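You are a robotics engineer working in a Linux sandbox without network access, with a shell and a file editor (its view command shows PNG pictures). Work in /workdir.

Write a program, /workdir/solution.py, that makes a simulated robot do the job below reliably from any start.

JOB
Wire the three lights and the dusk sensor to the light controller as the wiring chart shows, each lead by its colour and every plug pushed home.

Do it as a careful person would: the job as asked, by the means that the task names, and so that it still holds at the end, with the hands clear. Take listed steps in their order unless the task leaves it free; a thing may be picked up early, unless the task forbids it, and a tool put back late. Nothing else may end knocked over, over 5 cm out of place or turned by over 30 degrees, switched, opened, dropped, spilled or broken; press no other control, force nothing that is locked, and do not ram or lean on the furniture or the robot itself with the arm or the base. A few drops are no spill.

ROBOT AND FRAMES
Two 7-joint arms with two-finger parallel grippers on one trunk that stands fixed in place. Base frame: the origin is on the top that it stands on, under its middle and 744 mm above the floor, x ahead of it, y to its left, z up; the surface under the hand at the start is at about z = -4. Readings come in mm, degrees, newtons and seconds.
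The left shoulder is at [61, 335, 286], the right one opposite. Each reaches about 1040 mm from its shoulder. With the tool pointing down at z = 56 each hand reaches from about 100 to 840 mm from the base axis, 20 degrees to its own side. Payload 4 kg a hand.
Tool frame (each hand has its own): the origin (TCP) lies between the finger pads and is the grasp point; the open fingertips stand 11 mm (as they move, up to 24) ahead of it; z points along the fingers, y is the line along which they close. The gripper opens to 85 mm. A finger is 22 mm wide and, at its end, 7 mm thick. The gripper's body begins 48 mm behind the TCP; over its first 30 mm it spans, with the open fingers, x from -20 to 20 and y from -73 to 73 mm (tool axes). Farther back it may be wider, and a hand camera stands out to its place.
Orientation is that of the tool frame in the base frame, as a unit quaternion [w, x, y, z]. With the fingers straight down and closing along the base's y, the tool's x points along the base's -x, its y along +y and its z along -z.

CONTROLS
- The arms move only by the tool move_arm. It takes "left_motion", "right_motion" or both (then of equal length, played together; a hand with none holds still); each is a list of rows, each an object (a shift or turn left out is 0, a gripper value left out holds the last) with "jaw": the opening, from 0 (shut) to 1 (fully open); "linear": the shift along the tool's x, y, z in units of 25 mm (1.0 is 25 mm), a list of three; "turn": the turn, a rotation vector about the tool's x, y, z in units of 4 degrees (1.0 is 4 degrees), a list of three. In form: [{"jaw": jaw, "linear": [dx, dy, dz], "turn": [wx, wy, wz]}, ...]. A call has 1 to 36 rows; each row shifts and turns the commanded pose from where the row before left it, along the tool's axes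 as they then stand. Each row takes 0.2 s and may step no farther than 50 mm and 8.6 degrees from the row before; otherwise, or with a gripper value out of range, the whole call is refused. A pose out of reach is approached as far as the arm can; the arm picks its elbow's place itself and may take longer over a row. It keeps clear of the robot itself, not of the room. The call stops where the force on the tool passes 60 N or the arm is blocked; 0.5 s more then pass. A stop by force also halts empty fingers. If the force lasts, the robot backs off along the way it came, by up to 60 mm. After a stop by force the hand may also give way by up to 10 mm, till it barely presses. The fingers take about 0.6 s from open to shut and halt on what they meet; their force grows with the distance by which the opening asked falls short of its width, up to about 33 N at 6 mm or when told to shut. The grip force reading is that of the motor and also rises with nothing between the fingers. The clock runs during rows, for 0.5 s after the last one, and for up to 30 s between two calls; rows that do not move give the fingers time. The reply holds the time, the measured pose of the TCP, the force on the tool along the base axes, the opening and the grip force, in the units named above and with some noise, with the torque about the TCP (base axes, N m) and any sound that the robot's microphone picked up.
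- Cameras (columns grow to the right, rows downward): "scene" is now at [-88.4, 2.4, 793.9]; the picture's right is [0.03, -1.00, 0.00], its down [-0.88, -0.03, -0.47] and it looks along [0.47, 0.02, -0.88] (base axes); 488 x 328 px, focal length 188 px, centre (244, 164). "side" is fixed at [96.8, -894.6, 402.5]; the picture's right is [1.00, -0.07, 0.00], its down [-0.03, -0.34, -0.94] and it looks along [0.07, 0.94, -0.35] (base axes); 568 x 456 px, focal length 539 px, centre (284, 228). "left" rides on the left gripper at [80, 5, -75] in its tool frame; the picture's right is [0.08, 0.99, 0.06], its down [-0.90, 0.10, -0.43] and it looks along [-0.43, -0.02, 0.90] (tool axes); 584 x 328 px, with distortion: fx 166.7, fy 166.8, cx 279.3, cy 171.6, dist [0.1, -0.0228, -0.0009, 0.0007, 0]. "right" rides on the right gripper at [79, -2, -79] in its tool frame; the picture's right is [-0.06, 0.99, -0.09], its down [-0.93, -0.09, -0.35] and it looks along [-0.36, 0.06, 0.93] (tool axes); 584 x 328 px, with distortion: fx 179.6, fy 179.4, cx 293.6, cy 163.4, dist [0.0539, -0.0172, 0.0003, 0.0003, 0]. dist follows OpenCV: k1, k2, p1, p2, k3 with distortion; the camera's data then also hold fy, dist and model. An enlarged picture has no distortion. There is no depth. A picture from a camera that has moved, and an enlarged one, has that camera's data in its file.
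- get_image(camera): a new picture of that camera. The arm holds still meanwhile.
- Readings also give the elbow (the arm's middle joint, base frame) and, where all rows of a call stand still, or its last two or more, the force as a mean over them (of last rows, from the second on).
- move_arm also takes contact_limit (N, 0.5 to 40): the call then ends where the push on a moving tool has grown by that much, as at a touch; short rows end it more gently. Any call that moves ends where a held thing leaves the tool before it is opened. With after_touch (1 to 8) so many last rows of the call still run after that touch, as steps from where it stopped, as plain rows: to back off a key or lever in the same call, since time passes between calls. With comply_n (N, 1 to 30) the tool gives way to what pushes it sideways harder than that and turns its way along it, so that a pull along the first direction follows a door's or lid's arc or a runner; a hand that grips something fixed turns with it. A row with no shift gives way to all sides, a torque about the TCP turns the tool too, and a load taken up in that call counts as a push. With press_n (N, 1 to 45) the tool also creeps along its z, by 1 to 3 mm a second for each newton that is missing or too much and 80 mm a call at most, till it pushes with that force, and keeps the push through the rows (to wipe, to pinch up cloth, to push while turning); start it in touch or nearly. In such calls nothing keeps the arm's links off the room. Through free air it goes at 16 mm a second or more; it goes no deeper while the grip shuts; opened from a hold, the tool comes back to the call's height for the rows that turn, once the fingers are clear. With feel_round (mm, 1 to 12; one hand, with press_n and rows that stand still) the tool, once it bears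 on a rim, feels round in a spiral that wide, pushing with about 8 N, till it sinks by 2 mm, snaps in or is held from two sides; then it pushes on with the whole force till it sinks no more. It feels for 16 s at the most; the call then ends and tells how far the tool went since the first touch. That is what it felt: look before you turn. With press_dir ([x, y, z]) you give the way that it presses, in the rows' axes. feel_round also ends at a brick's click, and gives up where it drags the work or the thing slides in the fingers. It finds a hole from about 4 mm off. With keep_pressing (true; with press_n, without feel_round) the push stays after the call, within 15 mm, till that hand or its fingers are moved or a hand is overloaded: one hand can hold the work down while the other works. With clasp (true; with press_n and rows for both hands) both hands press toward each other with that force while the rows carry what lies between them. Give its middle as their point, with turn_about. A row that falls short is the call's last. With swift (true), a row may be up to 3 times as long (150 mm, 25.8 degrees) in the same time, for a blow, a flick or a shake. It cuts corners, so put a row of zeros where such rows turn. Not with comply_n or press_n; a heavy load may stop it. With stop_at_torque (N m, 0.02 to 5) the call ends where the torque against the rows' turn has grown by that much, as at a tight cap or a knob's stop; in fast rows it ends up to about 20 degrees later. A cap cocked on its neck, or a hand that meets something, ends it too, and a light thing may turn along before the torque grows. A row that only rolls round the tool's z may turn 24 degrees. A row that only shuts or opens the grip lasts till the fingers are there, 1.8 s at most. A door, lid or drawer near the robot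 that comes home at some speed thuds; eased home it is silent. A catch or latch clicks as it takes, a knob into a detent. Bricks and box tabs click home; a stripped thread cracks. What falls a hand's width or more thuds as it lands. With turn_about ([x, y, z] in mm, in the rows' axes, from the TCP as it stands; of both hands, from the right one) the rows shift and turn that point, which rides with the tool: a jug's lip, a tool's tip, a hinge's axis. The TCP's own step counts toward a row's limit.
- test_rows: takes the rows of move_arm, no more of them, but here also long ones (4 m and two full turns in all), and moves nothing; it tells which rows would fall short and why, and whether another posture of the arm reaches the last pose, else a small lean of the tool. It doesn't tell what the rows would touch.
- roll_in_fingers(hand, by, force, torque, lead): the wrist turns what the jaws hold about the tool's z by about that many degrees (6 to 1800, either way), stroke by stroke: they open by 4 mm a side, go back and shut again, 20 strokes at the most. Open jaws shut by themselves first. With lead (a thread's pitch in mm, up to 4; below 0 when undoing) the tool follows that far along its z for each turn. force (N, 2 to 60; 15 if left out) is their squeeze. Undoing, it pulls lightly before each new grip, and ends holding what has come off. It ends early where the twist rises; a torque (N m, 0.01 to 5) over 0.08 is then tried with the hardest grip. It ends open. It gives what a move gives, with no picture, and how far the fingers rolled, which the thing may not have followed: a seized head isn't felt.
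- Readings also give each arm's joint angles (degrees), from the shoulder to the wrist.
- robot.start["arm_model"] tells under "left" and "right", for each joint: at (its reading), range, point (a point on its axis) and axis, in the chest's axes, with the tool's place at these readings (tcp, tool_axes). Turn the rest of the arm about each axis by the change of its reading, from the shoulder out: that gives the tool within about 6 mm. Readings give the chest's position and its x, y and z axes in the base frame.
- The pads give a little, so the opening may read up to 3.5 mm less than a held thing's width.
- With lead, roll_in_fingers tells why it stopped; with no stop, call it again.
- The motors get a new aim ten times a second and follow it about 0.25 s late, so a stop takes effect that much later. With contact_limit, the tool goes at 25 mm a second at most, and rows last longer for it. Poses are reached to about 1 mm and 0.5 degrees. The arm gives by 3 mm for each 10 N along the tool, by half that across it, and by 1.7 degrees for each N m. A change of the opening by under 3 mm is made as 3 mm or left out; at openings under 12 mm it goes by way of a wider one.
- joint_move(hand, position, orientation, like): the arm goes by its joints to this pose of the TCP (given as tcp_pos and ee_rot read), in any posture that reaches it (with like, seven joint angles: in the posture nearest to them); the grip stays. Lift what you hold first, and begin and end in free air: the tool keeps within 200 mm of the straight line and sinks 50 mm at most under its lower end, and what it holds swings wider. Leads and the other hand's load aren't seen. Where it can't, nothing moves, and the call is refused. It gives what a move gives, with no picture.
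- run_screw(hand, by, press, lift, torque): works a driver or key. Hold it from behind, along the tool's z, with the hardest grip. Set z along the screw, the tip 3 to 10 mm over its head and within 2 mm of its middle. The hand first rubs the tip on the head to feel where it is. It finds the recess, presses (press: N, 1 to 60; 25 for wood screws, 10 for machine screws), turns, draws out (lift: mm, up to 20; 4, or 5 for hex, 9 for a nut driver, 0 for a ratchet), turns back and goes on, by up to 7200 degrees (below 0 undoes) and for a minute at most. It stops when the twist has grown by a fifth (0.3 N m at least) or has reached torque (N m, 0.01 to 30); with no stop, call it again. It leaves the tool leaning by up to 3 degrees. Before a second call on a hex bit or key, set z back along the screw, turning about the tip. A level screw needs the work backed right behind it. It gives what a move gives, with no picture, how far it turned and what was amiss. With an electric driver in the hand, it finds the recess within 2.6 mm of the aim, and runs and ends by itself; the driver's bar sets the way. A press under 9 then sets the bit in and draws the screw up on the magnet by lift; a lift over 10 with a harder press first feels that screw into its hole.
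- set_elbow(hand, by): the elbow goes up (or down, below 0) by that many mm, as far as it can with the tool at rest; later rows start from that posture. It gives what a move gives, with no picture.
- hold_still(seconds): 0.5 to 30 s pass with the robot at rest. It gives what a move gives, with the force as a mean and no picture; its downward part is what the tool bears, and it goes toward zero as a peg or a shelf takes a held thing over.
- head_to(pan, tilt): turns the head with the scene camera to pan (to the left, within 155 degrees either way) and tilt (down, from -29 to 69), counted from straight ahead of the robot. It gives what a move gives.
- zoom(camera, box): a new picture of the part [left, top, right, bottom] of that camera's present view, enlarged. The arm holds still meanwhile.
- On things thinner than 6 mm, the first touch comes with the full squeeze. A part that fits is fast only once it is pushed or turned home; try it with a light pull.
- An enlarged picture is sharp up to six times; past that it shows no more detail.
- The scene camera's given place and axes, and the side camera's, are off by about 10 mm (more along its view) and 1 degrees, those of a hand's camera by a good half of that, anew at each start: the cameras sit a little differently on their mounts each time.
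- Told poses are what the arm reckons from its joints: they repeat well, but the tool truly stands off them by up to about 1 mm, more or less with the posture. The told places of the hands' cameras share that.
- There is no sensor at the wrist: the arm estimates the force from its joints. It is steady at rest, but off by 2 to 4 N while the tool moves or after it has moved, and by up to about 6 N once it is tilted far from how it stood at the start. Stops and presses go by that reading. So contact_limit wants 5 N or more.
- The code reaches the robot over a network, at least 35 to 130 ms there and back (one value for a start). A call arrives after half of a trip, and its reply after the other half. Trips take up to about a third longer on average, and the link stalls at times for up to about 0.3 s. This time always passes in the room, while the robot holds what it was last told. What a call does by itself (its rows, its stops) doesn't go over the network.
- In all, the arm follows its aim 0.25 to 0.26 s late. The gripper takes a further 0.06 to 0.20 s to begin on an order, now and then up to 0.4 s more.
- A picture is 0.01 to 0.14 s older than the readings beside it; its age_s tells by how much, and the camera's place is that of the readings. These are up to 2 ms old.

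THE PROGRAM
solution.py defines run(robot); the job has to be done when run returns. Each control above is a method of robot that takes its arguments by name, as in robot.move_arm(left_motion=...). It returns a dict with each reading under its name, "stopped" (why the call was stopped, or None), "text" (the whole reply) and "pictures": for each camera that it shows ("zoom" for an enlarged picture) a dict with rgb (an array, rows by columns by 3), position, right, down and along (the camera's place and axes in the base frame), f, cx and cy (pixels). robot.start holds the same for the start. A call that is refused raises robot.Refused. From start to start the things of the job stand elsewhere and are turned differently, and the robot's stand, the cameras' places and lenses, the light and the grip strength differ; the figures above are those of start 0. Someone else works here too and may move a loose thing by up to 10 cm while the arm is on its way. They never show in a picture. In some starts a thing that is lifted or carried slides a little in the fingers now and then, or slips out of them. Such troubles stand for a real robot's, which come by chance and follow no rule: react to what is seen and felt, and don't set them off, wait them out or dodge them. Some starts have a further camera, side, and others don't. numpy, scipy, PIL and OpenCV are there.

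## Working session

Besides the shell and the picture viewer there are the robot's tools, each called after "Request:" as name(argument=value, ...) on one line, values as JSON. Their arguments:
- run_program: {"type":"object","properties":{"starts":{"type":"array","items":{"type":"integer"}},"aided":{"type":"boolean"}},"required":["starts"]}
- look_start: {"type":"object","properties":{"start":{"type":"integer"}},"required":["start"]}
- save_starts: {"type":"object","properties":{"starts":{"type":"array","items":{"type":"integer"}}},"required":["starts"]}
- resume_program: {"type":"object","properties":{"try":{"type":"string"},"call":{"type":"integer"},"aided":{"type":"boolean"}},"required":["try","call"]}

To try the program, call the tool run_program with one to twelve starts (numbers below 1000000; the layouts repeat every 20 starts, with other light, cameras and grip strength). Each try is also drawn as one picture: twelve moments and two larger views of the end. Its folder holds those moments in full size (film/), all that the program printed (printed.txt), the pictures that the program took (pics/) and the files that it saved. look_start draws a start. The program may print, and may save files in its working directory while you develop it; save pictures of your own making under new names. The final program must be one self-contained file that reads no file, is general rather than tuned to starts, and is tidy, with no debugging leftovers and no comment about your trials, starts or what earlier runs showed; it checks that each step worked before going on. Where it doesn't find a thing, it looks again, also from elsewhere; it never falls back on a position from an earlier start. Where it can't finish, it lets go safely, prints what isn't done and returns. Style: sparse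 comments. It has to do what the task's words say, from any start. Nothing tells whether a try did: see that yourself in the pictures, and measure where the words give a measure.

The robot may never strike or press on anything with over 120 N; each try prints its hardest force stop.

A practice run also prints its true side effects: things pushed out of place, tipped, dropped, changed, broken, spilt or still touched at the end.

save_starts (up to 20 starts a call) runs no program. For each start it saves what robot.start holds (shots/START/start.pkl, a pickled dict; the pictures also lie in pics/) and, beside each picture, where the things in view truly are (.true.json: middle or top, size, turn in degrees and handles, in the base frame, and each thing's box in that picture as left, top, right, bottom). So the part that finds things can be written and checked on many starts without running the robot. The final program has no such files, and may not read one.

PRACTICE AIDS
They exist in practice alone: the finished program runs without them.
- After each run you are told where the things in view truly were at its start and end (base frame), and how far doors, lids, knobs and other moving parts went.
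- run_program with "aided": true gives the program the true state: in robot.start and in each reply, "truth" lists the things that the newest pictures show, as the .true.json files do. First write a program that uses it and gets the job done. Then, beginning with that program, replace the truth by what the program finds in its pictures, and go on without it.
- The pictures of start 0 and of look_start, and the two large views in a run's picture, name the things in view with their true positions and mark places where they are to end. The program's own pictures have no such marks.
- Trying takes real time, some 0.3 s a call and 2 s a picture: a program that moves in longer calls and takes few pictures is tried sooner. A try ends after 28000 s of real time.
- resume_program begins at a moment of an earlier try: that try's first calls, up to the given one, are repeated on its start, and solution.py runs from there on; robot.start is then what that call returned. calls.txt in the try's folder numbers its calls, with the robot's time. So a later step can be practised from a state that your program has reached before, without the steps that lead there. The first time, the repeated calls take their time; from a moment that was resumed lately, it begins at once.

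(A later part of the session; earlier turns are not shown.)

```bash
cd /workdir && cat src/f_space.py src/g_arm.py
```

```text
# ---------------------------------------------------------------- the robot's body and the room

class Kinematics:
    """One arm, reduced to its upright pose, where the joint axes run z, y, z, y, z, y, z."""

    def __init__(self, model, chest):
        self.limits = np.array(model['range'], float)
        self.points = np.array(model['point'] + [model['tcp']], float) + chest
        self.axes = unit(model['axis'])
        self.tool = np.array(model['tool_axes'], float).T
        points, turns = self.chain(-np.array(model['at']))
        self.signs = np.sign(apply(turns, self.axes).sum(1))
        self.axes = np.eye(3)[[2, 1, 2, 1, 2, 1, 2]] * self.signs[:, None]
        self.points, self.tool = points, turns[6] @ self.tool

    def chain(self, q):
        """Joint points, ending with the TCP, and each link's rotation."""
        q = np.asarray(q, float)
        R = np.eye(3)
        points, turns = [np.broadcast_to(self.points[0], q.shape[:-1] + (3,))], []
        for j in range(7):
            R = R @ spin(self.axes[j], q[..., j])
            turns.append(R)
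            points.append(points[-1] + R @ (self.points[j + 1] - self.points[j]))
        return np.stack(points, -2), np.stack(turns, -3)

    def pose(self, q):
        points, turns = self.chain(q)
        return points[..., 7, :], turns[..., 6, :, :] @ self.tool

    def postures(self, p, R, step=6, margin=4):
        """All joint vectors that reach a pose, sampled along the first joint."""
        P = self.points
        upper, fore = P[3, 2] - P[1, 2], P[5, 2] - P[3, 2]
        offset = P[5, 1] - P[2, 1]
        turn = R @ self.tool.T
        wrist = p - turn @ (P[7] - P[5])
        t1 = np.repeat(np.arange(-174., 175, step), 2)
        w = apply(spin([0, 0, 1], -t1), wrist - P[0]) - [0, P[2, 1] - P[0, 1], P[1, 2] - P[0, 2]]
        with np.errstate(invalid='ignore', divide='ignore'):
            t4 = self.signs[3] * np.arccos(((w * w).sum(1) - offset ** 2 - upper ** 2 - fore ** 2) / (2 * upper * fore))
            vx, vz = fore * np.sin(t4), upper + fore * np.cos(t4)
            ux = np.sqrt(vx ** 2 + offset ** 2 - w[:, 1] ** 2) * np.resize([1, -1], len(t1))
        t3 = np.arctan2(w[:, 1], ux) - np.arctan2(offset, vx)
        t2 = np.arctan2(w[:, 0], w[:, 2]) - np.arctan2(ux, vz)
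        arm = np.column_stack([t1, np.degrees(t2), np.degrees(t3), np.degrees(t4)])[np.isfinite(ux)]
        M = turn
        for j in range(4):
            M = spin(np.abs(self.axes[j]), -arm[:, j]) @ M
        hand = np.degrees(np.column_stack([np.arctan2(M[:, 1, 2], M[:, 0, 2]), np.arccos(np.clip(M[:, 2, 2], -1, 1)),
                                           np.arctan2(M[:, 2, 1], -M[:, 2, 0])]))
        flipped = hand * [1, -1, 1] + [180, 0, 180]
        q = wrap(np.vstack([np.hstack([arm, hand]), np.hstack([arm, flipped])]) * self.signs)
        return q[self.slack(q) > margin]

    def slack(self, q):
        return np.minimum(q - self.limits[:, 0], self.limits[:, 1] - q).min(-1)


def ball_row(start, end, radius, count):
    start, end = np.asarray(start, float)[..., None, :], np.asarray(end, float)[..., None, :]
    centres = start + np.linspace(0, 1, count)[:, None] * (end - start)
    return np.concatenate([centres, np.full(centres.shape[:-1] + (1,), radius)], -1)


def finger_reach(gap):
    return 24 - 13 * (gap / 85) ** 2


def gripper_balls(gap):
    """The gripper in its tool frame, as rows of centre and radius."""
    y = gap / 2
    pad = [(7, 4, 4.5, 4.5), (4.5, 7, 18, 8), (4.5, 7, 32, 8), (4, 17, 51, 15)]
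    finger = np.array([(x, y + out, finger_reach(gap) - back, r) for side, out, back, r in pad for x in (-side, side)]
                      + [(0, 15, -42, 22), (0, 38 + y / 2, -48, 20), (0, 46 + y / 3, -70, 22)])
    return np.vstack([finger, finger * [1, -1, 1, 1], [(0, 0, -88, 39), (0, 0, -120, 46), (-38, 0, -106, 27)]])


def hand_balls(p, R, gap):
    balls = np.vstack([gripper_balls(gap), [(0, 0, -160, 48), (79, 0, -98, 28), (55, 0, -118, 22),
                                            (54, -22, -155, 33), (54, 22, -155, 33)]])
    centres = p[..., None, :] + balls[:, :3] @ np.swapaxes(R, -1, -2)
    return np.concatenate([centres, np.broadcast_to(balls[:, 3:], centres.shape[:-1] + (1,))], -1)


def link_balls(points):
    """The upper arm, and the forearm with the wrist."""
    shoulder, elbow, wrist, flange = (points[..., j, :] for j in (1, 3, 5, 6))
    return (np.concatenate([ball_row(shoulder, elbow, 58, 8), ball_row(elbow, elbow, 72, 1)], -2),
            np.concatenate([ball_row(elbow, wrist, 52, 7), ball_row(wrist, wrist, 64, 1),
                            ball_row(wrist, 0.3 * wrist + 0.7 * flange, 48, 4)], -2))


@dataclass
class Space:
    """Obstacles: balls, and boxes given as middle, axes and half sizes."""
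    balls: np.ndarray
    boxes: list

    def plus(self, *balls):
        return Space(np.vstack([self.balls, *balls]), self.boxes)

    def distance(self, points):
        flat = points.reshape(-1, 3)
        gap = (cdist(flat, self.balls[:, :3]) - self.balls[:, 3]).min(1)
        for middle, axes, half in self.boxes:
            outside = np.maximum(np.abs((flat - middle) @ axes.T) - half, 0)
            gap = np.minimum(gap, np.sqrt((outside * outside) @ np.ones(3)))
        return gap.reshape(points.shape[:-1])

    def clearance(self, balls):
        return (self.distance(balls[..., :3]) - balls[..., 3]).min(-1)

    def hides(self, eye, points):
        rays = points.reshape(-1, 3) - eye
        far, to_ball = length(rays)[:, None], self.balls[:, :3] - eye
        along = (rays / far).astype('f4') @ to_ball.T.astype('f4')
        tangent = np.sqrt(np.maximum(length(to_ball) ** 2 - self.balls[:, 3] ** 2, 0))
        hidden = ((tangent > 0) & (along > tangent) & (along < far + self.balls[:, 3] / 2)).any(1)
        for middle, axes, half in self.boxes:
            start, step = axes @ (eye - middle), rays @ axes.T + 1e-9
            a, b = (-half - start) / step, (half - start) / step
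            hidden |= np.maximum(np.minimum(a, b).max(1), 0) < np.minimum(np.maximum(a, b).min(1), 1)
        return hidden.reshape(points.shape[:-1])


def robot_stand(feet):
    """The camera mast with its head, and the arms' fixed columns."""
    balls = [ball_row([0, 0, 5], [0, 0, 40], 56, 3), ball_row([0, 0, 110], [-135, 0, 700], 28, 24), [[-135, 0, 810, 125]]]
    base = Frame(np.zeros(3), X)
    boxes = [base.box((-109, 79), (-29, 29), (66, 114)), base.box((-700, -110), (-20, 20), (0, 560))]
    for x, y, _ in feet:
        balls += [ball_row([x, y, 10], [x, y, 240], 52, 10), ball_row([x, y, 286], [x, y, 286], 68, 1)]
        boxes.append(base.box((x - 58, x + 58), (y - 58, y + 58), (-9, 3)))
    return Space(np.vstack(balls), boxes)


# ---------------------------------------------------------------- moving and looking

def pose_between(start, end, share):
    turn = Rotation.from_matrix(start[1].T @ end[1]).as_rotvec()
    return start[0] + share * (end[0] - start[0]), start[1] @ Rotation.from_rotvec(share * turn).as_matrix()


def angle_between(R0, R1):
    return np.degrees(Rotation.from_matrix(R0.T @ R1).magnitude())


def joint_line(start, end):
    return np.linspace(start, end, 3 + int(np.abs(end - start).max() / 3))


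class Rig:
    """The robot, its latest readings and what is known of the room."""

    def __init__(self, robot):
        self.robot, self.state = robot, robot.start
        self.errors = {camera: np.zeros(6) for camera in CAMERAS}
        self.head = View.of('scene', robot.start['pictures']['scene'])
        self.arms = {hand: Arm(self, hand) for hand in HANDS}
        self.stand = robot_stand([arm.kin.points[0] for arm in self.arms.values()])
        self.room = self.stand
        self.table = -4.0
        self.heard = ''

    def call(self, control, **arguments):
        try:
            reply = getattr(self.robot, control)(**arguments)
        except self.robot.Refused as refusal:
            raise Trouble(f'{control} was refused: {refusal}') from None
        if 'left_tcp_pos' in reply:
            self.state = reply
        self.heard += ''.join(line for line in reply['text'].splitlines() if 'heard' in line)
        dbg_call(control, arguments, reply)
        return reply

    def space(self, *hands):
        """The room with the named arms standing in it."""
        return self.room.plus(*[self.arms[hand].balls() for hand in hands])

    def true(self, view):
        return view.corrected(self.errors[view.camera])

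    def eye(self, camera):
        """The camera as it stands now, without a new picture."""
        return self.true(self.arms[camera].camera.moved(*self.arms[camera].pose) if camera in HANDS else self.head)

    def enlarge(self, camera, middle, times):
        size = self.eye(camera).size
        half = size / np.clip(times, 1.1, 6) / 2
        middle = np.clip(middle, half, size - half)
        reply = self.call('zoom', camera=camera, box=np.append(middle - half, middle + half).round(2).tolist())
        return View.of(camera, reply['pictures']['zoom'])

    def look(self, camera, points):
        """A picture, with the camera's data as told, that is enlarged to just hold the points."""
        eye = self.eye(camera)
        pixels = eye.project(points)
        return self.enlarge(camera, (pixels.min(0) + pixels.max(0)) / 2, (eye.size / np.ptp(pixels, axis=0)).min())

    def tiles(self, camera, pixels, times):
        """Overlapping enlarged pictures that cover the pixels."""
        size = self.eye(camera).size
        step = 0.85 * size / times
        pixels = pixels[((pixels > 0) & (pixels < size)).all(1)]
        views = []
        while len(pixels):
            band = pixels[pixels[:, 1] <= pixels[:, 1].min() + step[1]]
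            corner = band.min(0)
            views.append(self.enlarge(camera, corner + step / 2, times))
            pixels = pixels[(pixels > corner + step).any(1)]
        return views

    def turn_head(self, target):
        ray = unit(target - self.head.position)
        self.call('head_to', pan=float(heading(ray)), tilt=float(min(np.degrees(np.arcsin(-ray[2])), 68.5)))
        self.head = View.of('scene', self.call('get_image', camera='scene')['pictures']['scene'])


class Arm:
    """Plans and makes one arm's moves."""

    def __init__(self, rig, hand):
        self.rig, self.hand = rig, hand
        self.other = HANDS[1 - HANDS.index(hand)]
        self.kin = Kinematics(rig.state['arm_model'][hand], np.array(rig.state['chest position']))
        self.trail = []
        self.aim = p, R = self.pose
        self.camera = View.of(hand, rig.state['pictures'][hand]).moved(-R.T @ p, R.T)

    def reading(self, name):
        return np.array(self.rig.state[f'{self.hand}_{name}'], float)

    @property
    def q(self):
        return self.reading('joint angles')

    @property
    def gap(self):
        return float(self.reading('finger_gap'))

    @property
    def force(self):
        return self.reading('contact_force')

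    @property
    def pose(self):
        return self.reading('tcp_pos'), Rotation.from_quat(np.roll(self.reading('ee_rot'), -1)).as_matrix()

    def balls(self):
        return np.vstack([*link_balls(self.kin.chain(self.q)[0]), hand_balls(*self.pose, self.gap)])

    def blinds(self):
        """What may stand in the way of this hand's camera."""
        p, R = self.pose
        fingers = gripper_balls(self.gap)
        return self.rig.space(self.other).plus(np.column_stack([p + fingers[:, :3] @ R.T, fingers[:, 3] + 4]),
                                               *link_balls(self.kin.chain(self.q)[0]))

    def link_clearance(self, q, space):
        upper, fore = link_balls(self.kin.chain(q)[0])
        links = np.concatenate([upper[..., 3:, :], fore], -2)
        return np.minimum(space.clearance(links), (links[..., 2] - links[..., 3]).min(-1) - 40)

    def hand_clearance(self, p, R, gap, space):
        balls = hand_balls(p, R, gap)
        bulky = balls[..., 3] > 10
        return np.minimum(space.clearance(balls), np.where(bulky, balls[..., 2] - balls[..., 3] - self.rig.table - 12, 99).min(-1))

    def leeway(self, q, space):
        """The room that postures have when they are passed through at speed."""
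        hand = hand_balls(*self.kin.pose(q), self.gap)
        upper = link_balls(self.kin.chain(q)[0])[0][..., None, :]
        folded = (length(upper[..., :3] - hand[..., None, :, :3]) - upper[..., 3] - hand[..., None, :, 3]).min((-2, -1))
        height = (hand[..., 2] - hand[..., 3]).min(-1) - self.rig.table - 50
        return np.min([space.clearance(hand), self.link_clearance(q, space), folded, height], 0)

    def strain(self, q):
        """How awkward postures are: near a limit, with a straight wrist, twisted, or with the elbow low."""
        bends = np.abs(np.moveaxis(q, -1, 0))
        excess = [2 * (20 - self.kin.slack(q)), 2 * (22 - bends[5]), 1.5 * (bends[2] - 75), 0.7 * (bends[4] - 110)]
        return np.maximum(excess, 0).sum(0) + (710 - self.kin.chain(q)[0][..., 3, 2]) ** 2 / 1600

    def above(self, q):
        """Postures that raise the tool step by step from a posture."""
        p, R = self.kin.pose(q)
        steps = [q]
        for rise in (50, 110, 180, 260, 340):
            options = self.kin.postures(p + rise * Z, R)
            if len(options):
                steps.append(options[np.argmin(length(options - steps[-1]) + self.strain(options))])
        return np.array(steps)[1:]

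    def route(self, goal):
        """Postures from here to the goal whose straight joins are free."""
        space, start = self.rig.space(self.other), self.q

        def passable(a, b):
            line = joint_line(a, b)
            from_ends = np.minimum(np.abs(line - start).max(1), np.abs(line - goal).max(1))
            return (self.leeway(line, space) > np.minimum(2 * from_ends - 8, 12))[from_ends > 1].all()

        if passable(start, goal):
            return [goal]
        random = np.random.default_rng(0)
        vias = start + random.choice([0, 0.25, 0.5, 0.75, 1], (300, 1)) * (goal - start)
        vias[:, [1, 3]] = random.uniform([-25, 45], [35, 125], (300, 2))
        vias += random.normal(0, 1, vias.shape) * random.uniform(0, 40, (300, 1)) * [1, 0, 1, 0, 1, 1, 1]
        vias = np.vstack([*self.trail[-8:], self.above(start), self.above(goal), vias[self.kin.slack(vias) > 8]])
        nodes = np.vstack([start, goal, vias[self.leeway(vias, space) > 14][:140]])
        places = self.kin.pose(nodes)[0]
        cost = cdist(nodes, nodes, 'chebyshev') + 0.3 * cdist(nodes, nodes) + 0.1 * cdist(places, places) + 20
        sound = set()
        for _ in range(250):
            path = way_back(dijkstra(cost, indices=1, return_predecessors=True)[1], 0)
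            if path[-1] != 1:
                break
            for a, b in zip(path, path[1:]):
                if (a, b) not in sound and not passable(nodes[a], nodes[b]):
                    alike = np.outer(*np.exp(-cdist(nodes[[a, b]], nodes) / 60))
                    cost += 30 * (alike + alike.T)
                    cost[a, b] = cost[b, a] = np.inf
                    break
                sound.add((a, b))
            else:
                return list(nodes[path[1:]])
        raise Trouble(f'the {self.hand} arm finds no free way')

    def hops(self, start, end):
        """Splits a join into pieces whose tool path is nearly straight."""
        p = self.kin.pose(joint_line(start, end))[0]
        bow = length(p - np.linspace(p[0], p[-1], len(p))).max()
        if bow < 140 and p[:, 2].min() > min(p[0, 2], p[-1, 2]) - 30:
            return [end]
        return self.hops(start, (start + end) / 2) + self.hops((start + end) / 2, end)

    def hop(self, q, pose=None):
        p, R = pose or self.kin.pose(q)
        reply = self.rig.call('joint_move', hand=self.hand, position=p.tolist(), like=q.tolist(),
                              orientation=np.roll(Rotation.from_matrix(R).as_quat(), 1).tolist())
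        dbg_hop(self, q, p)
        self.aim = self.pose if reply['stopped'] else (p, R)
        if reply['stopped']:
            raise Trouble(f'the {self.hand} arm was stopped: {reply["stopped"]}')

    def travel(self, goal, pose=None):
        """Goes through free air to a posture."""
        if np.abs(goal - self.q).max() < 5 and pose is None:
            return
        stops = [self.q] + self.route(goal)
        self.trail += stops
        hops = [q for a, b in zip(stops, stops[1:]) for q in self.hops(a, b)]
        for q in hops[:-1]:
            self.hop(q)
        self.hop(goal, pose)

    def park(self):
        """Folds the arm up over its own foot, out of the way and out of the head camera's view."""
        signs = self.kin.signs
        shapes = [(swing, -15 * np.cos(np.radians(twist)), twist, 60, 0, 95, 0)
                  for swing in range(-160, 161, 20) for twist in (-60, 0, 60)]
        q = np.array(shapes) * signs
        q[:, [1, 3, 5]] *= signs[3]
        q[:, 6] = np.clip(self.q[6], -120, 120)
        q = q[self.leeway(q, self.rig.space(self.other)) > 15]
        if not len(q):
            raise Trouble(f'the {self.hand} arm has no room to stand back')
        foot = self.kin.points[0]
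        wanted = foot * [1, 1.35, 0] + [230, 0, 0]
        cost = np.abs(q - self.q).max(1) + length((self.kin.pose(q)[0] - wanted)[:, :2]) / 2 + np.abs(q[:, 2]) / 2
        self.travel(q[cost.argmin()])

    def rows(self, rows, **options):
        reply = self.rig.call('move_arm', **{f'{self.hand}_motion': rows}, **options)
        if reply['stopped'] or 'press_n' in options:
            self.aim = self.pose
        return reply['stopped']

    def slide(self, p, R=None, step=20, **options):
        """Moves the tool in a straight line; tells why it stopped early, if it did."""
        start = self.aim
        end = self.aim = p, start[1] if R is None else R
        count = int(np.clip(np.ceil(max(length(p - start[0]) / step, angle_between(start[1], end[1]) / 6)), 1, 36))
        turn = Rotation.from_matrix(start[1].T @ end[1]).as_rotvec(degrees=True) / count / 4
        shift = (p - start[0]) / count / 25
        return self.rows([{'linear': (shift @ pose_between(start, end, k / count)[1]).tolist(), 'turn': turn.tolist()}
                          for k in range(count)], **options)

    def open_to(self, gap):
        if abs(gap - self.gap) > 2:
            self.rows([{'jaw': float(gap / 85)}, {}])

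    def view_from(self, points, wanted, facing):
        """Brings the hand's camera near the wanted place, with points of a surface in plain sight."""
        target = points.mean(0)
        space, distance = self.rig.space(self.other), length(wanted - target)
        random = np.random.default_rng(0)
        places = wanted + random.normal(0, distance / 3, (150, 3)) * np.linspace(0, 1, 150)[:, None]
        places = places[(unit(places - target) @ facing > 0.4) & (length(places - target) > 125)]
        sight = unit([-0.14, 0, 1])
        in_tool = np.array([np.cross(Y, sight), Y, sight])
        options = []
        for place in sorted(places, key=lambda place: length(place - wanted)):
            if len(options) > 40:
                break
            if space.hides(place, points).any():
                continue
            ahead = unit(target - place)
            side = unit(np.cross(ahead, [0.01, 0, 1]))
            turns = spin(ahead, np.arange(0, 360, 30)) @ np.array([np.cross(side, ahead), side, ahead]).T @ in_tool
            for R in turns:
                p = place - R @ self.camera.position
                q = self.kin.postures(p, R, 10, 8) if self.hand_clearance(p, R, self.gap, space) > 15 else []
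                if len(q) and len(q := q[(self.leeway(q, space) > 18) & (self.strain(q) < 40)]):
                    cost = (np.abs(q - self.q).max(1) / 2 + 2 * self.strain(q) + 200 * length(place - wanted) / distance
                            - 2 * np.minimum(self.leeway(q, self.rig.stand), 50))
                    options.append((cost.min(), q[cost.argmin()]))
        for _, q in sorted(options, key=lambda option: option[0])[:3]:
            try:
                return self.travel(q)
            except Trouble as trouble:
                print(trouble)
        raise Trouble(f'the {self.hand} hand finds no place to look from')
```

```bash
cd /workdir && cat src/h_site.py dev/dbg.py dev/lib.py dev/build.py dev/x_survey.py dev/t3.py dev/t5.py
```

```text
# ---------------------------------------------------------------- getting to know the bench

def attempt(step, *arguments):
    """Runs a step that may fail, and tells whether it worked."""
    try:
        step(*arguments)
    except Trouble as trouble:
        print(trouble)
        return False
    return True


class Site:
    """Finds the controller, the chart and the sockets."""

    def __init__(self, rig):
        self.rig = rig
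        self.bench = self.chart = None
        self.sightings, self.sockets, self.surveyed = [], {}, False

    def survey(self):
        rig = self.rig
        if not attempt(self.find_controller):
            for arm in rig.arms.values():
                foot = arm.kin.points[0] * [1, 1, 0]
                arm.slide(foot + 310 * unit((arm.pose[0] - foot) * [1, 1, 0]) + 520 * Z)
            rig.turn_head(300 * X)
            self.find_controller()
        self.furnish()
        for arm in rig.arms.values():
            attempt(arm.park)
        if not any(attempt(self.read_chart, left) for left in (0, 200, -200)):
            raise Trouble('the chart was not read')
        rig.turn_head(self.bench.at(-100))
        self.find_sockets()

    def find_controller(self):
        rig = self.rig
        for share in itertools.product((0.5, 0.35, 0.65), repeat=2):
            strips = controller_strips(rig.enlarge('scene', share * rig.head.size, 2.8))
            if strips:
                strips = controller_strips(rig.enlarge('scene', rig.head.project(strips[0][1]), 3))
            dbg('strips', strips[:1])
            if strips and strips[0][0] < 1.3:
                _, middle, along = strips[0]
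                inward = np.cross(Z, along) * np.sign(np.cross(Z, along) @ middle)
                self.bench = Frame(middle * [1, 1, 0] - 42 * inward + rig.table * Z, inward)
                return
        raise Trouble('the controller is not in view')

    def furnish(self):
        """Sets up what the arms keep clear of: the fittings, the zone behind them and the walls."""
        bench = self.bench
        boxes = [bench.box((start, 500), (-700, 700), (0, top)) for start, top in [(115, 130), (160, 210), (230, 310), (375, 2000)]]
        boxes += [bench.box((-900, 500), (645, 800), (0, 2000)), bench.box((-900, -720), (-1200, 800), (0, 2000))]
        if self.surveyed:
            fronts = {name: Frame(socket.origin * [1, 1, 0] + self.rig.table * Z, socket.inward) for name, socket in self.sockets.items()}
            boxes.append(bench.box((0, 100), (-125, 125), (0, 82)))
            for name, top in DEVICE_HEIGHT.items():
                boxes += [fronts[name].box((0, 90), (-44, 44), (0, top)), fronts[name].box((-22, 0), (-12, 12), (0, 7))]
            boxes.append(fronts['STEP'].box((-7, 0), (-34, 34), (72, 130)))
        else:
            boxes += [bench.box((-30, 115), span, (0, top)) for span, top in [((-440, -140), 200), ((-140, 140), 100), ((140, 440), 200)]]
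        self.rig.room = Space(self.rig.stand.balls, self.rig.stand.boxes + boxes)

    def read_chart(self, left):
        rig = self.rig
        rig.turn_head(self.bench.at(200, left, 100))
        wide = rig.look('scene', self.bench.corners((200, 330), (-380, 300), (60, 290)))
        bands = green_bands(wide, 250, 5)
        if not bands:
            raise Trouble('the chart is not in view')
        title = Frame(bands[0][1], self.bench.inward)
        half = bands[0][3] / 2 + 30
        self.chart = read_chart(rig.look('scene', title.at([30, 30, -130, -130], [-half, half] * 2, [30, 30, -230, -230])), title.inward)
        print('chart:', self.chart)

    def sight(self, camera, left, names):
        front = Frame(self.bench.at(0, left, 40), self.bench.inward)
        view = self.rig.look(camera, front.corners((-15, 15), (-120, 120), (-25, 50)))
        seen = sight_sockets(self.rig.true(view), front, 145, names)
        dbg('sight', camera, left, [name for name, _ in seen])
        if seen:
            self.sightings += [Sighting(name, view, hole) for name, hole in seen]
            self.rig.errors, front, holes, self.sightings = adjust(self.sightings, self.bench)
            self.sockets = {name: Frame(hole, front.inward) for name, hole in holes.items()}
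            middle = front.local(holes['A'] / 2 + holes['D'] / 2)[1] if {'A', 'D'} <= set(holes) else 0
            self.bench = Frame(front.at(0, middle), front.inward)
            self.furnish()

    def visit(self, arm, left, names, bearing, distance):
        points, outward = self.bench.at(-32, left + np.array([-60, 0, 60]), 70), -self.bench.inward
        arm.view_from(points, points[1] + distance * spin(Z, bearing) @ unit(Z + outward), outward)
        self.sight(arm.hand, left, names)

    def sure(self):
        """Whether each socket was seen twice and each hand's camera has seen enough to be set right."""
        names, cameras = [s.name for s in self.sightings], [s.view.camera for s in self.sightings]
        return min(map(names.count, LETTERS + DEVICES)) >= 2 and min(map(cameras.count, HANDS)) >= 6

    def find_sockets(self):
        stations = [(260, DEVICES), (0, LETTERS), (-260, DEVICES)]
        for station in stations:
            self.sight('scene', *station)
        for bearing, (side, hand) in itertools.product((25, -10, 45), zip((1, -1), HANDS)):
            if self.sure():
                break
            arm = self.rig.arms[hand]
            for k, turn, distance in [(0, -side, 240), (1, 0, 320), (1, side, 180), (1, -side, 145), (2, -side, 210)]:
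                attempt(self.visit, arm, *stations[::side][k], turn * bearing, distance)
            attempt(arm.park)
        if len(self.sockets) < 8:
            raise Trouble('not all sockets were found')
        self.surveyed = True
        self.furnish()
        dbg_sockets(self)
import pickle as _pickle, time as _time
np.set_printoptions(precision=1, suppress=True, linewidth=200)
_N = [0]
_T0 = _time.time()
def dbg(*a):
    print(f'[{_time.time()-_T0:.0f}]', *[np.round(x, 2) if isinstance(x, (float, np.floating)) else x for x in a], flush=True)
def dbg_image(name, image):
    _N[0] += 1
    image = np.clip(np.asarray(image, float), 0, 255).astype('u1')
    cv2.imwrite(f'd{_N[0]:03d}_{name}.jpg', image[..., ::-1] if image.ndim == 3 else image)
def dbg_save(name, *things):
    _N[0] += 1
    def plain(t):
        if isinstance(t, (list, tuple)): return [plain(x) for x in t]
        if isinstance(t, dict): return {k: plain(x) for k, x in t.items()}
        if hasattr(t, '__dataclass_fields__'):
            d = {k: plain(getattr(t, k)) for k in t.__dataclass_fields__}
            if 'rgb' in d: d['rgb'] = np.clip(d['rgb'], 0, 255).astype('u1')
            return {'_cls': type(t).__name__, **d}
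        return t
    _pickle.dump(plain(things), open(f'd{_CALLS[0]:04d}_{_N[0]:03d}_{name}.pkl', 'wb'))
_CALLS = [0]
_SIM = [0.0]
_TRUTH = {}
def dbg(*a):
    print(f'[{_CALLS[0]} {_SIM[0]:.0f}s]', *[np.round(x, 2) if isinstance(x, (float, np.floating)) else x for x in a], flush=True)
def dbg_call(control, arguments, reply):
    _CALLS[0] += 1
    _SIM[0] = reply.get('time', _SIM[0])
    if reply.get('truth'): _TRUTH['now'] = reply['truth']
    extra = [l for l in reply['text'].split('\n') if l and not l.startswith(('time', 'left_', 'right_', 'chest', 'head', 'left joints', 'right joints'))]
    if control not in ('zoom', 'get_image') and (extra or reply['stopped']): dbg('  >', control, reply['stopped'], extra)
def dbg_hop(arm, q, p):
    if np.abs(arm.q - q).max() > 8 or length(arm.pose[0] - p) > 2: dbg('  hop off', arm.hand, q, arm.q, arm.pose[0] - p)
def dbg_marks(image, points, lines=()):
    image = np.ascontiguousarray(np.clip(image, 0, 255).astype('u1'))
    for p in points: cv2.circle(image, tuple(np.round(p).astype(int).tolist()), 16, (255, 0, 255), 1)
    for l in lines: cv2.polylines(image, [np.round(l).astype('i4')], False, (0, 255, 0), 1)
    return image
def dbg_image(name, image):
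    _N[0] += 1
    image = np.clip(np.asarray(image, float), 0, 255).astype('u1')
    cv2.imwrite(f'd{_CALLS[0]:04d}_{_N[0]:03d}_{name}.jpg', image[..., ::-1] if image.ndim == 3 else image)
def dbg_sockets(site):
    dbg('bench', site.bench.origin, heading(site.bench.inward), site.rig.errors)
    dbg({name: (site.bench.local(s.origin)[1:], ''.join(g.view.camera[0] for g in site.sightings if g.name == name)) for name, s in site.sockets.items()})
if '_f' not in globals():
    import builtins as _b
    def print(*a, flush=True):
        with open('log.txt', 'a') as f: _b.print(*a, file=f)
def dbg_found(found):
    _TRUTH['found'] = found
def dbg_map(m, plugs=(), routes=(), name='map'):
    im = np.ascontiguousarray(np.clip(m.rgb, 0, 255).astype('u1'))
    im[~m.seen] = (70, 40, 70)
    im[m.cords['white']] = (160, 255, 255)
    for r in routes: cv2.polylines(im, [m.pixel(r).astype('i4')], False, (0, 120, 0), 1)
    for p in plugs:
        c = p.middle + np.array([[1, .5, 0], [1.6, 0, 0], [1, -.5, 0], [-1, -.5, 0], [-1, .5, 0]]) * p.width @ p.turn.T
        cv2.polylines(im, [m.pixel(c).astype('i4')], True, (255, 0, 255), 1)
        cv2.putText(im, f'{p.colour[0]}{p.score:.2f}', tuple((m.pixel(p.middle) + [-15, 28]).tolist()), 0, 0.5, (0, 0, 0), 1)
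    dbg_image(name, im)
import glob, json, pickle, sys, os, time
sys.path.insert(0,'/workdir/dev')
for _f in sorted(glob.glob('/workdir/src/*.py'))+['/workdir/dev/dbg.py']: exec(compile(open(_f).read(),_f,'exec'))
from mont import montage
IMS=[]
def dbg_image(name,image):
    image=np.clip(np.asarray(image,float),0,255).astype('u1'); IMS.append((name,np.ascontiguousarray(image[...,::-1]) if image.ndim==3 else image))
def flush(cols=4,scale=1):
    montage([i for _,i in IMS],cols,'/workdir/dev/m.png',[n for n,_ in IMS],scale); IMS.clear()
def load(f,cam='scene'):
    f=f.replace('.png','').replace('.json','')
    c=json.load(open(f+'.json')); c['rgb']=cv2.imread(f+'.png')[:,:,::-1].copy(); return View.of(cam,c)
def unpack(f):
    def back(t):
        if isinstance(t,list): return [back(x) for x in t]
        if isinstance(t,dict):
            d={k:back(x) for k,x in t.items() if k!='_cls'}
            if 'rgb' in d: d['rgb']=d['rgb'].astype('f4')
            return globals()[t['_cls']](**d) if '_cls' in t else d
        return t
    return back(pickle.load(open(f,'rb')))
def start(i): return pickle.load(open(f'/workdir/shots/{i}/start.pkl','rb'))
def truth(i):
    T={}
    for f in glob.glob(f'/workdir/shots/{i}/pics/*.true.json'):
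        for t in json.load(open(f))['things']: T[(t['name'],tuple(t['centre']))]=t
    return list(T.values())
class Fake:
    Refused=RuntimeError
    def __init__(s,st): s.start=st
def restore(f):
    bench,sockets,errors,views,state,st,tr=unpack(f)
    rig=Rig(Fake(st)); rig.state=state; rig.errors=errors
    site=Site(rig); site.bench=bench; site.sockets=sockets; site.surveyed=True; site.furnish()
    for a in rig.arms.values(): a.aim=a.pose
    return rig,site,views,tr
import glob, re, sys
final = 'final' in sys.argv
parts = [open(f).read().strip('\n') for f in sorted(glob.glob('/workdir/src/*.py'))]
text = '\n\n\n'.join(parts) + '\n'
if final:
    text = ''.join(l for l in text.splitlines(True) if not re.match(r'\s*dbg', l))
    assert 'dbg' not in text
else:
    text += '\n\n' + open('/workdir/dev/dbg.py').read()
    for extra in sys.argv[1:]: text += '\n' + open(extra).read()
compile(text, 'solution.py', 'exec')
open('/workdir/solution.py', 'w').write(text)
print(len(text.splitlines()), 'lines')
def run(robot):
    rig = Rig(robot); site = Site(rig)
    site.survey()
    pts = grid(site.bench.origin, site.bench.left, site.bench.inward, np.arange(-600, 601, 20), np.arange(-400, 41, 20)).reshape(-1, 3)
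    eye = rig.eye('scene')
    pts = pts[~rig.space(*HANDS).hides(eye.position, pts)]
    views = [rig.true(v) for v in rig.tiles('scene', eye.project(pts), 4)]
    dbg('tiles', len(views))
    rig.call('get_image', camera='scene')
    dbg_save('site', site.bench, site.sockets, rig.errors, views, {k: v for k, v in rig.state.items() if k != 'pictures'}, {**robot.start, 'pictures': {k: v for k, v in robot.start['pictures'].items() if k != 'side'}}, _TRUTH.get('now'))
exec(open('/workdir/dev/lib.py').read())
class Fake:
    Refused=RuntimeError
    def __init__(s,st): s.start=st; s.st=dict(st); s.st['text']=''; s.t=0
    def joint_move(s,hand,position,orientation,like):
        s.t+=0.9+np.abs(np.array(like)-s.st[hand+'_joint angles']).max()/20
        s.st={**s.st,hand+'_joint angles':like,hand+'_tcp_pos':position,hand+'_ee_rot':orientation,'time':s.t}
        print('   jm',hand,np.array(like),np.array(position),round(s.t))
        return s.st
if __name__=='__main__':
  for i,m,a in [(1,(361,180),84),(14,(398,122),46),(16,(352,-204),93)]:
    rig=Rig(Fake(start(i))); site=Site(rig)
    inward=spin(Z,a-90)@X
    site.bench=Frame(np.array([*m,-4.])-42*inward,inward); site.furnish()
    site.sight=lambda *a: print('sight',a)
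    t=time.time()
    for arm in rig.arms.values(): attempt(arm.park)
    n=[0]; site.sure=lambda:(n.append(0),len(n)>3)[1]; site.sockets={i:site.bench for i in range(8)}; dbg_sockets=lambda s:0
    site.find_sockets(); print(time.time()-t)
exec(open('/workdir/dev/lib.py').read())
for f in sorted(glob.glob('/workdir/runs/01[01]*/*site.pkl')):
    rig,site,views,tr=restore(f); b=site.bench
    T=[t for t in tr if 'plug' in t['name']]; z=np.median([t['centre'][2]-t['size'][0]/2 for t in T]); b.origin[2]=z
    t0=time.time(); m=TableMap(b,40,400,630); m.add(views,rig.space(*HANDS)); t1=time.time()
    P=m.plugs(16.3); t2=time.time()
    R=[]
    for c in COLOURS:
        ps=[p.tail for p in P if p.colour==c]
        R.append(m.trace(c,*ps[:2]))
    out=[]
    for p in _TRUTH['found']:
        d=min([length((p.middle-t['centre'])[:2]) for t in T if t['name'].startswith(p.colour)]+[999]); out.append(f'{p.colour[0]}{p.score:.2f}/{d:.0f}')
    print(f[14:26],' '.join(out),'w',T[0]['size'][0],np.median([p.width for p in P]).round(1),'t',np.round([t1-t0,t2-t1,time.time()-t2],1),[int(length(np.diff(r,axis=0)).sum()) for r in R])
    dbg_map(m,P,R,f[14:26])
IMS[:]=[IMS[i] for i in (0,1,2,3,4,5,9,10)]
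flush(2,0.78)
```

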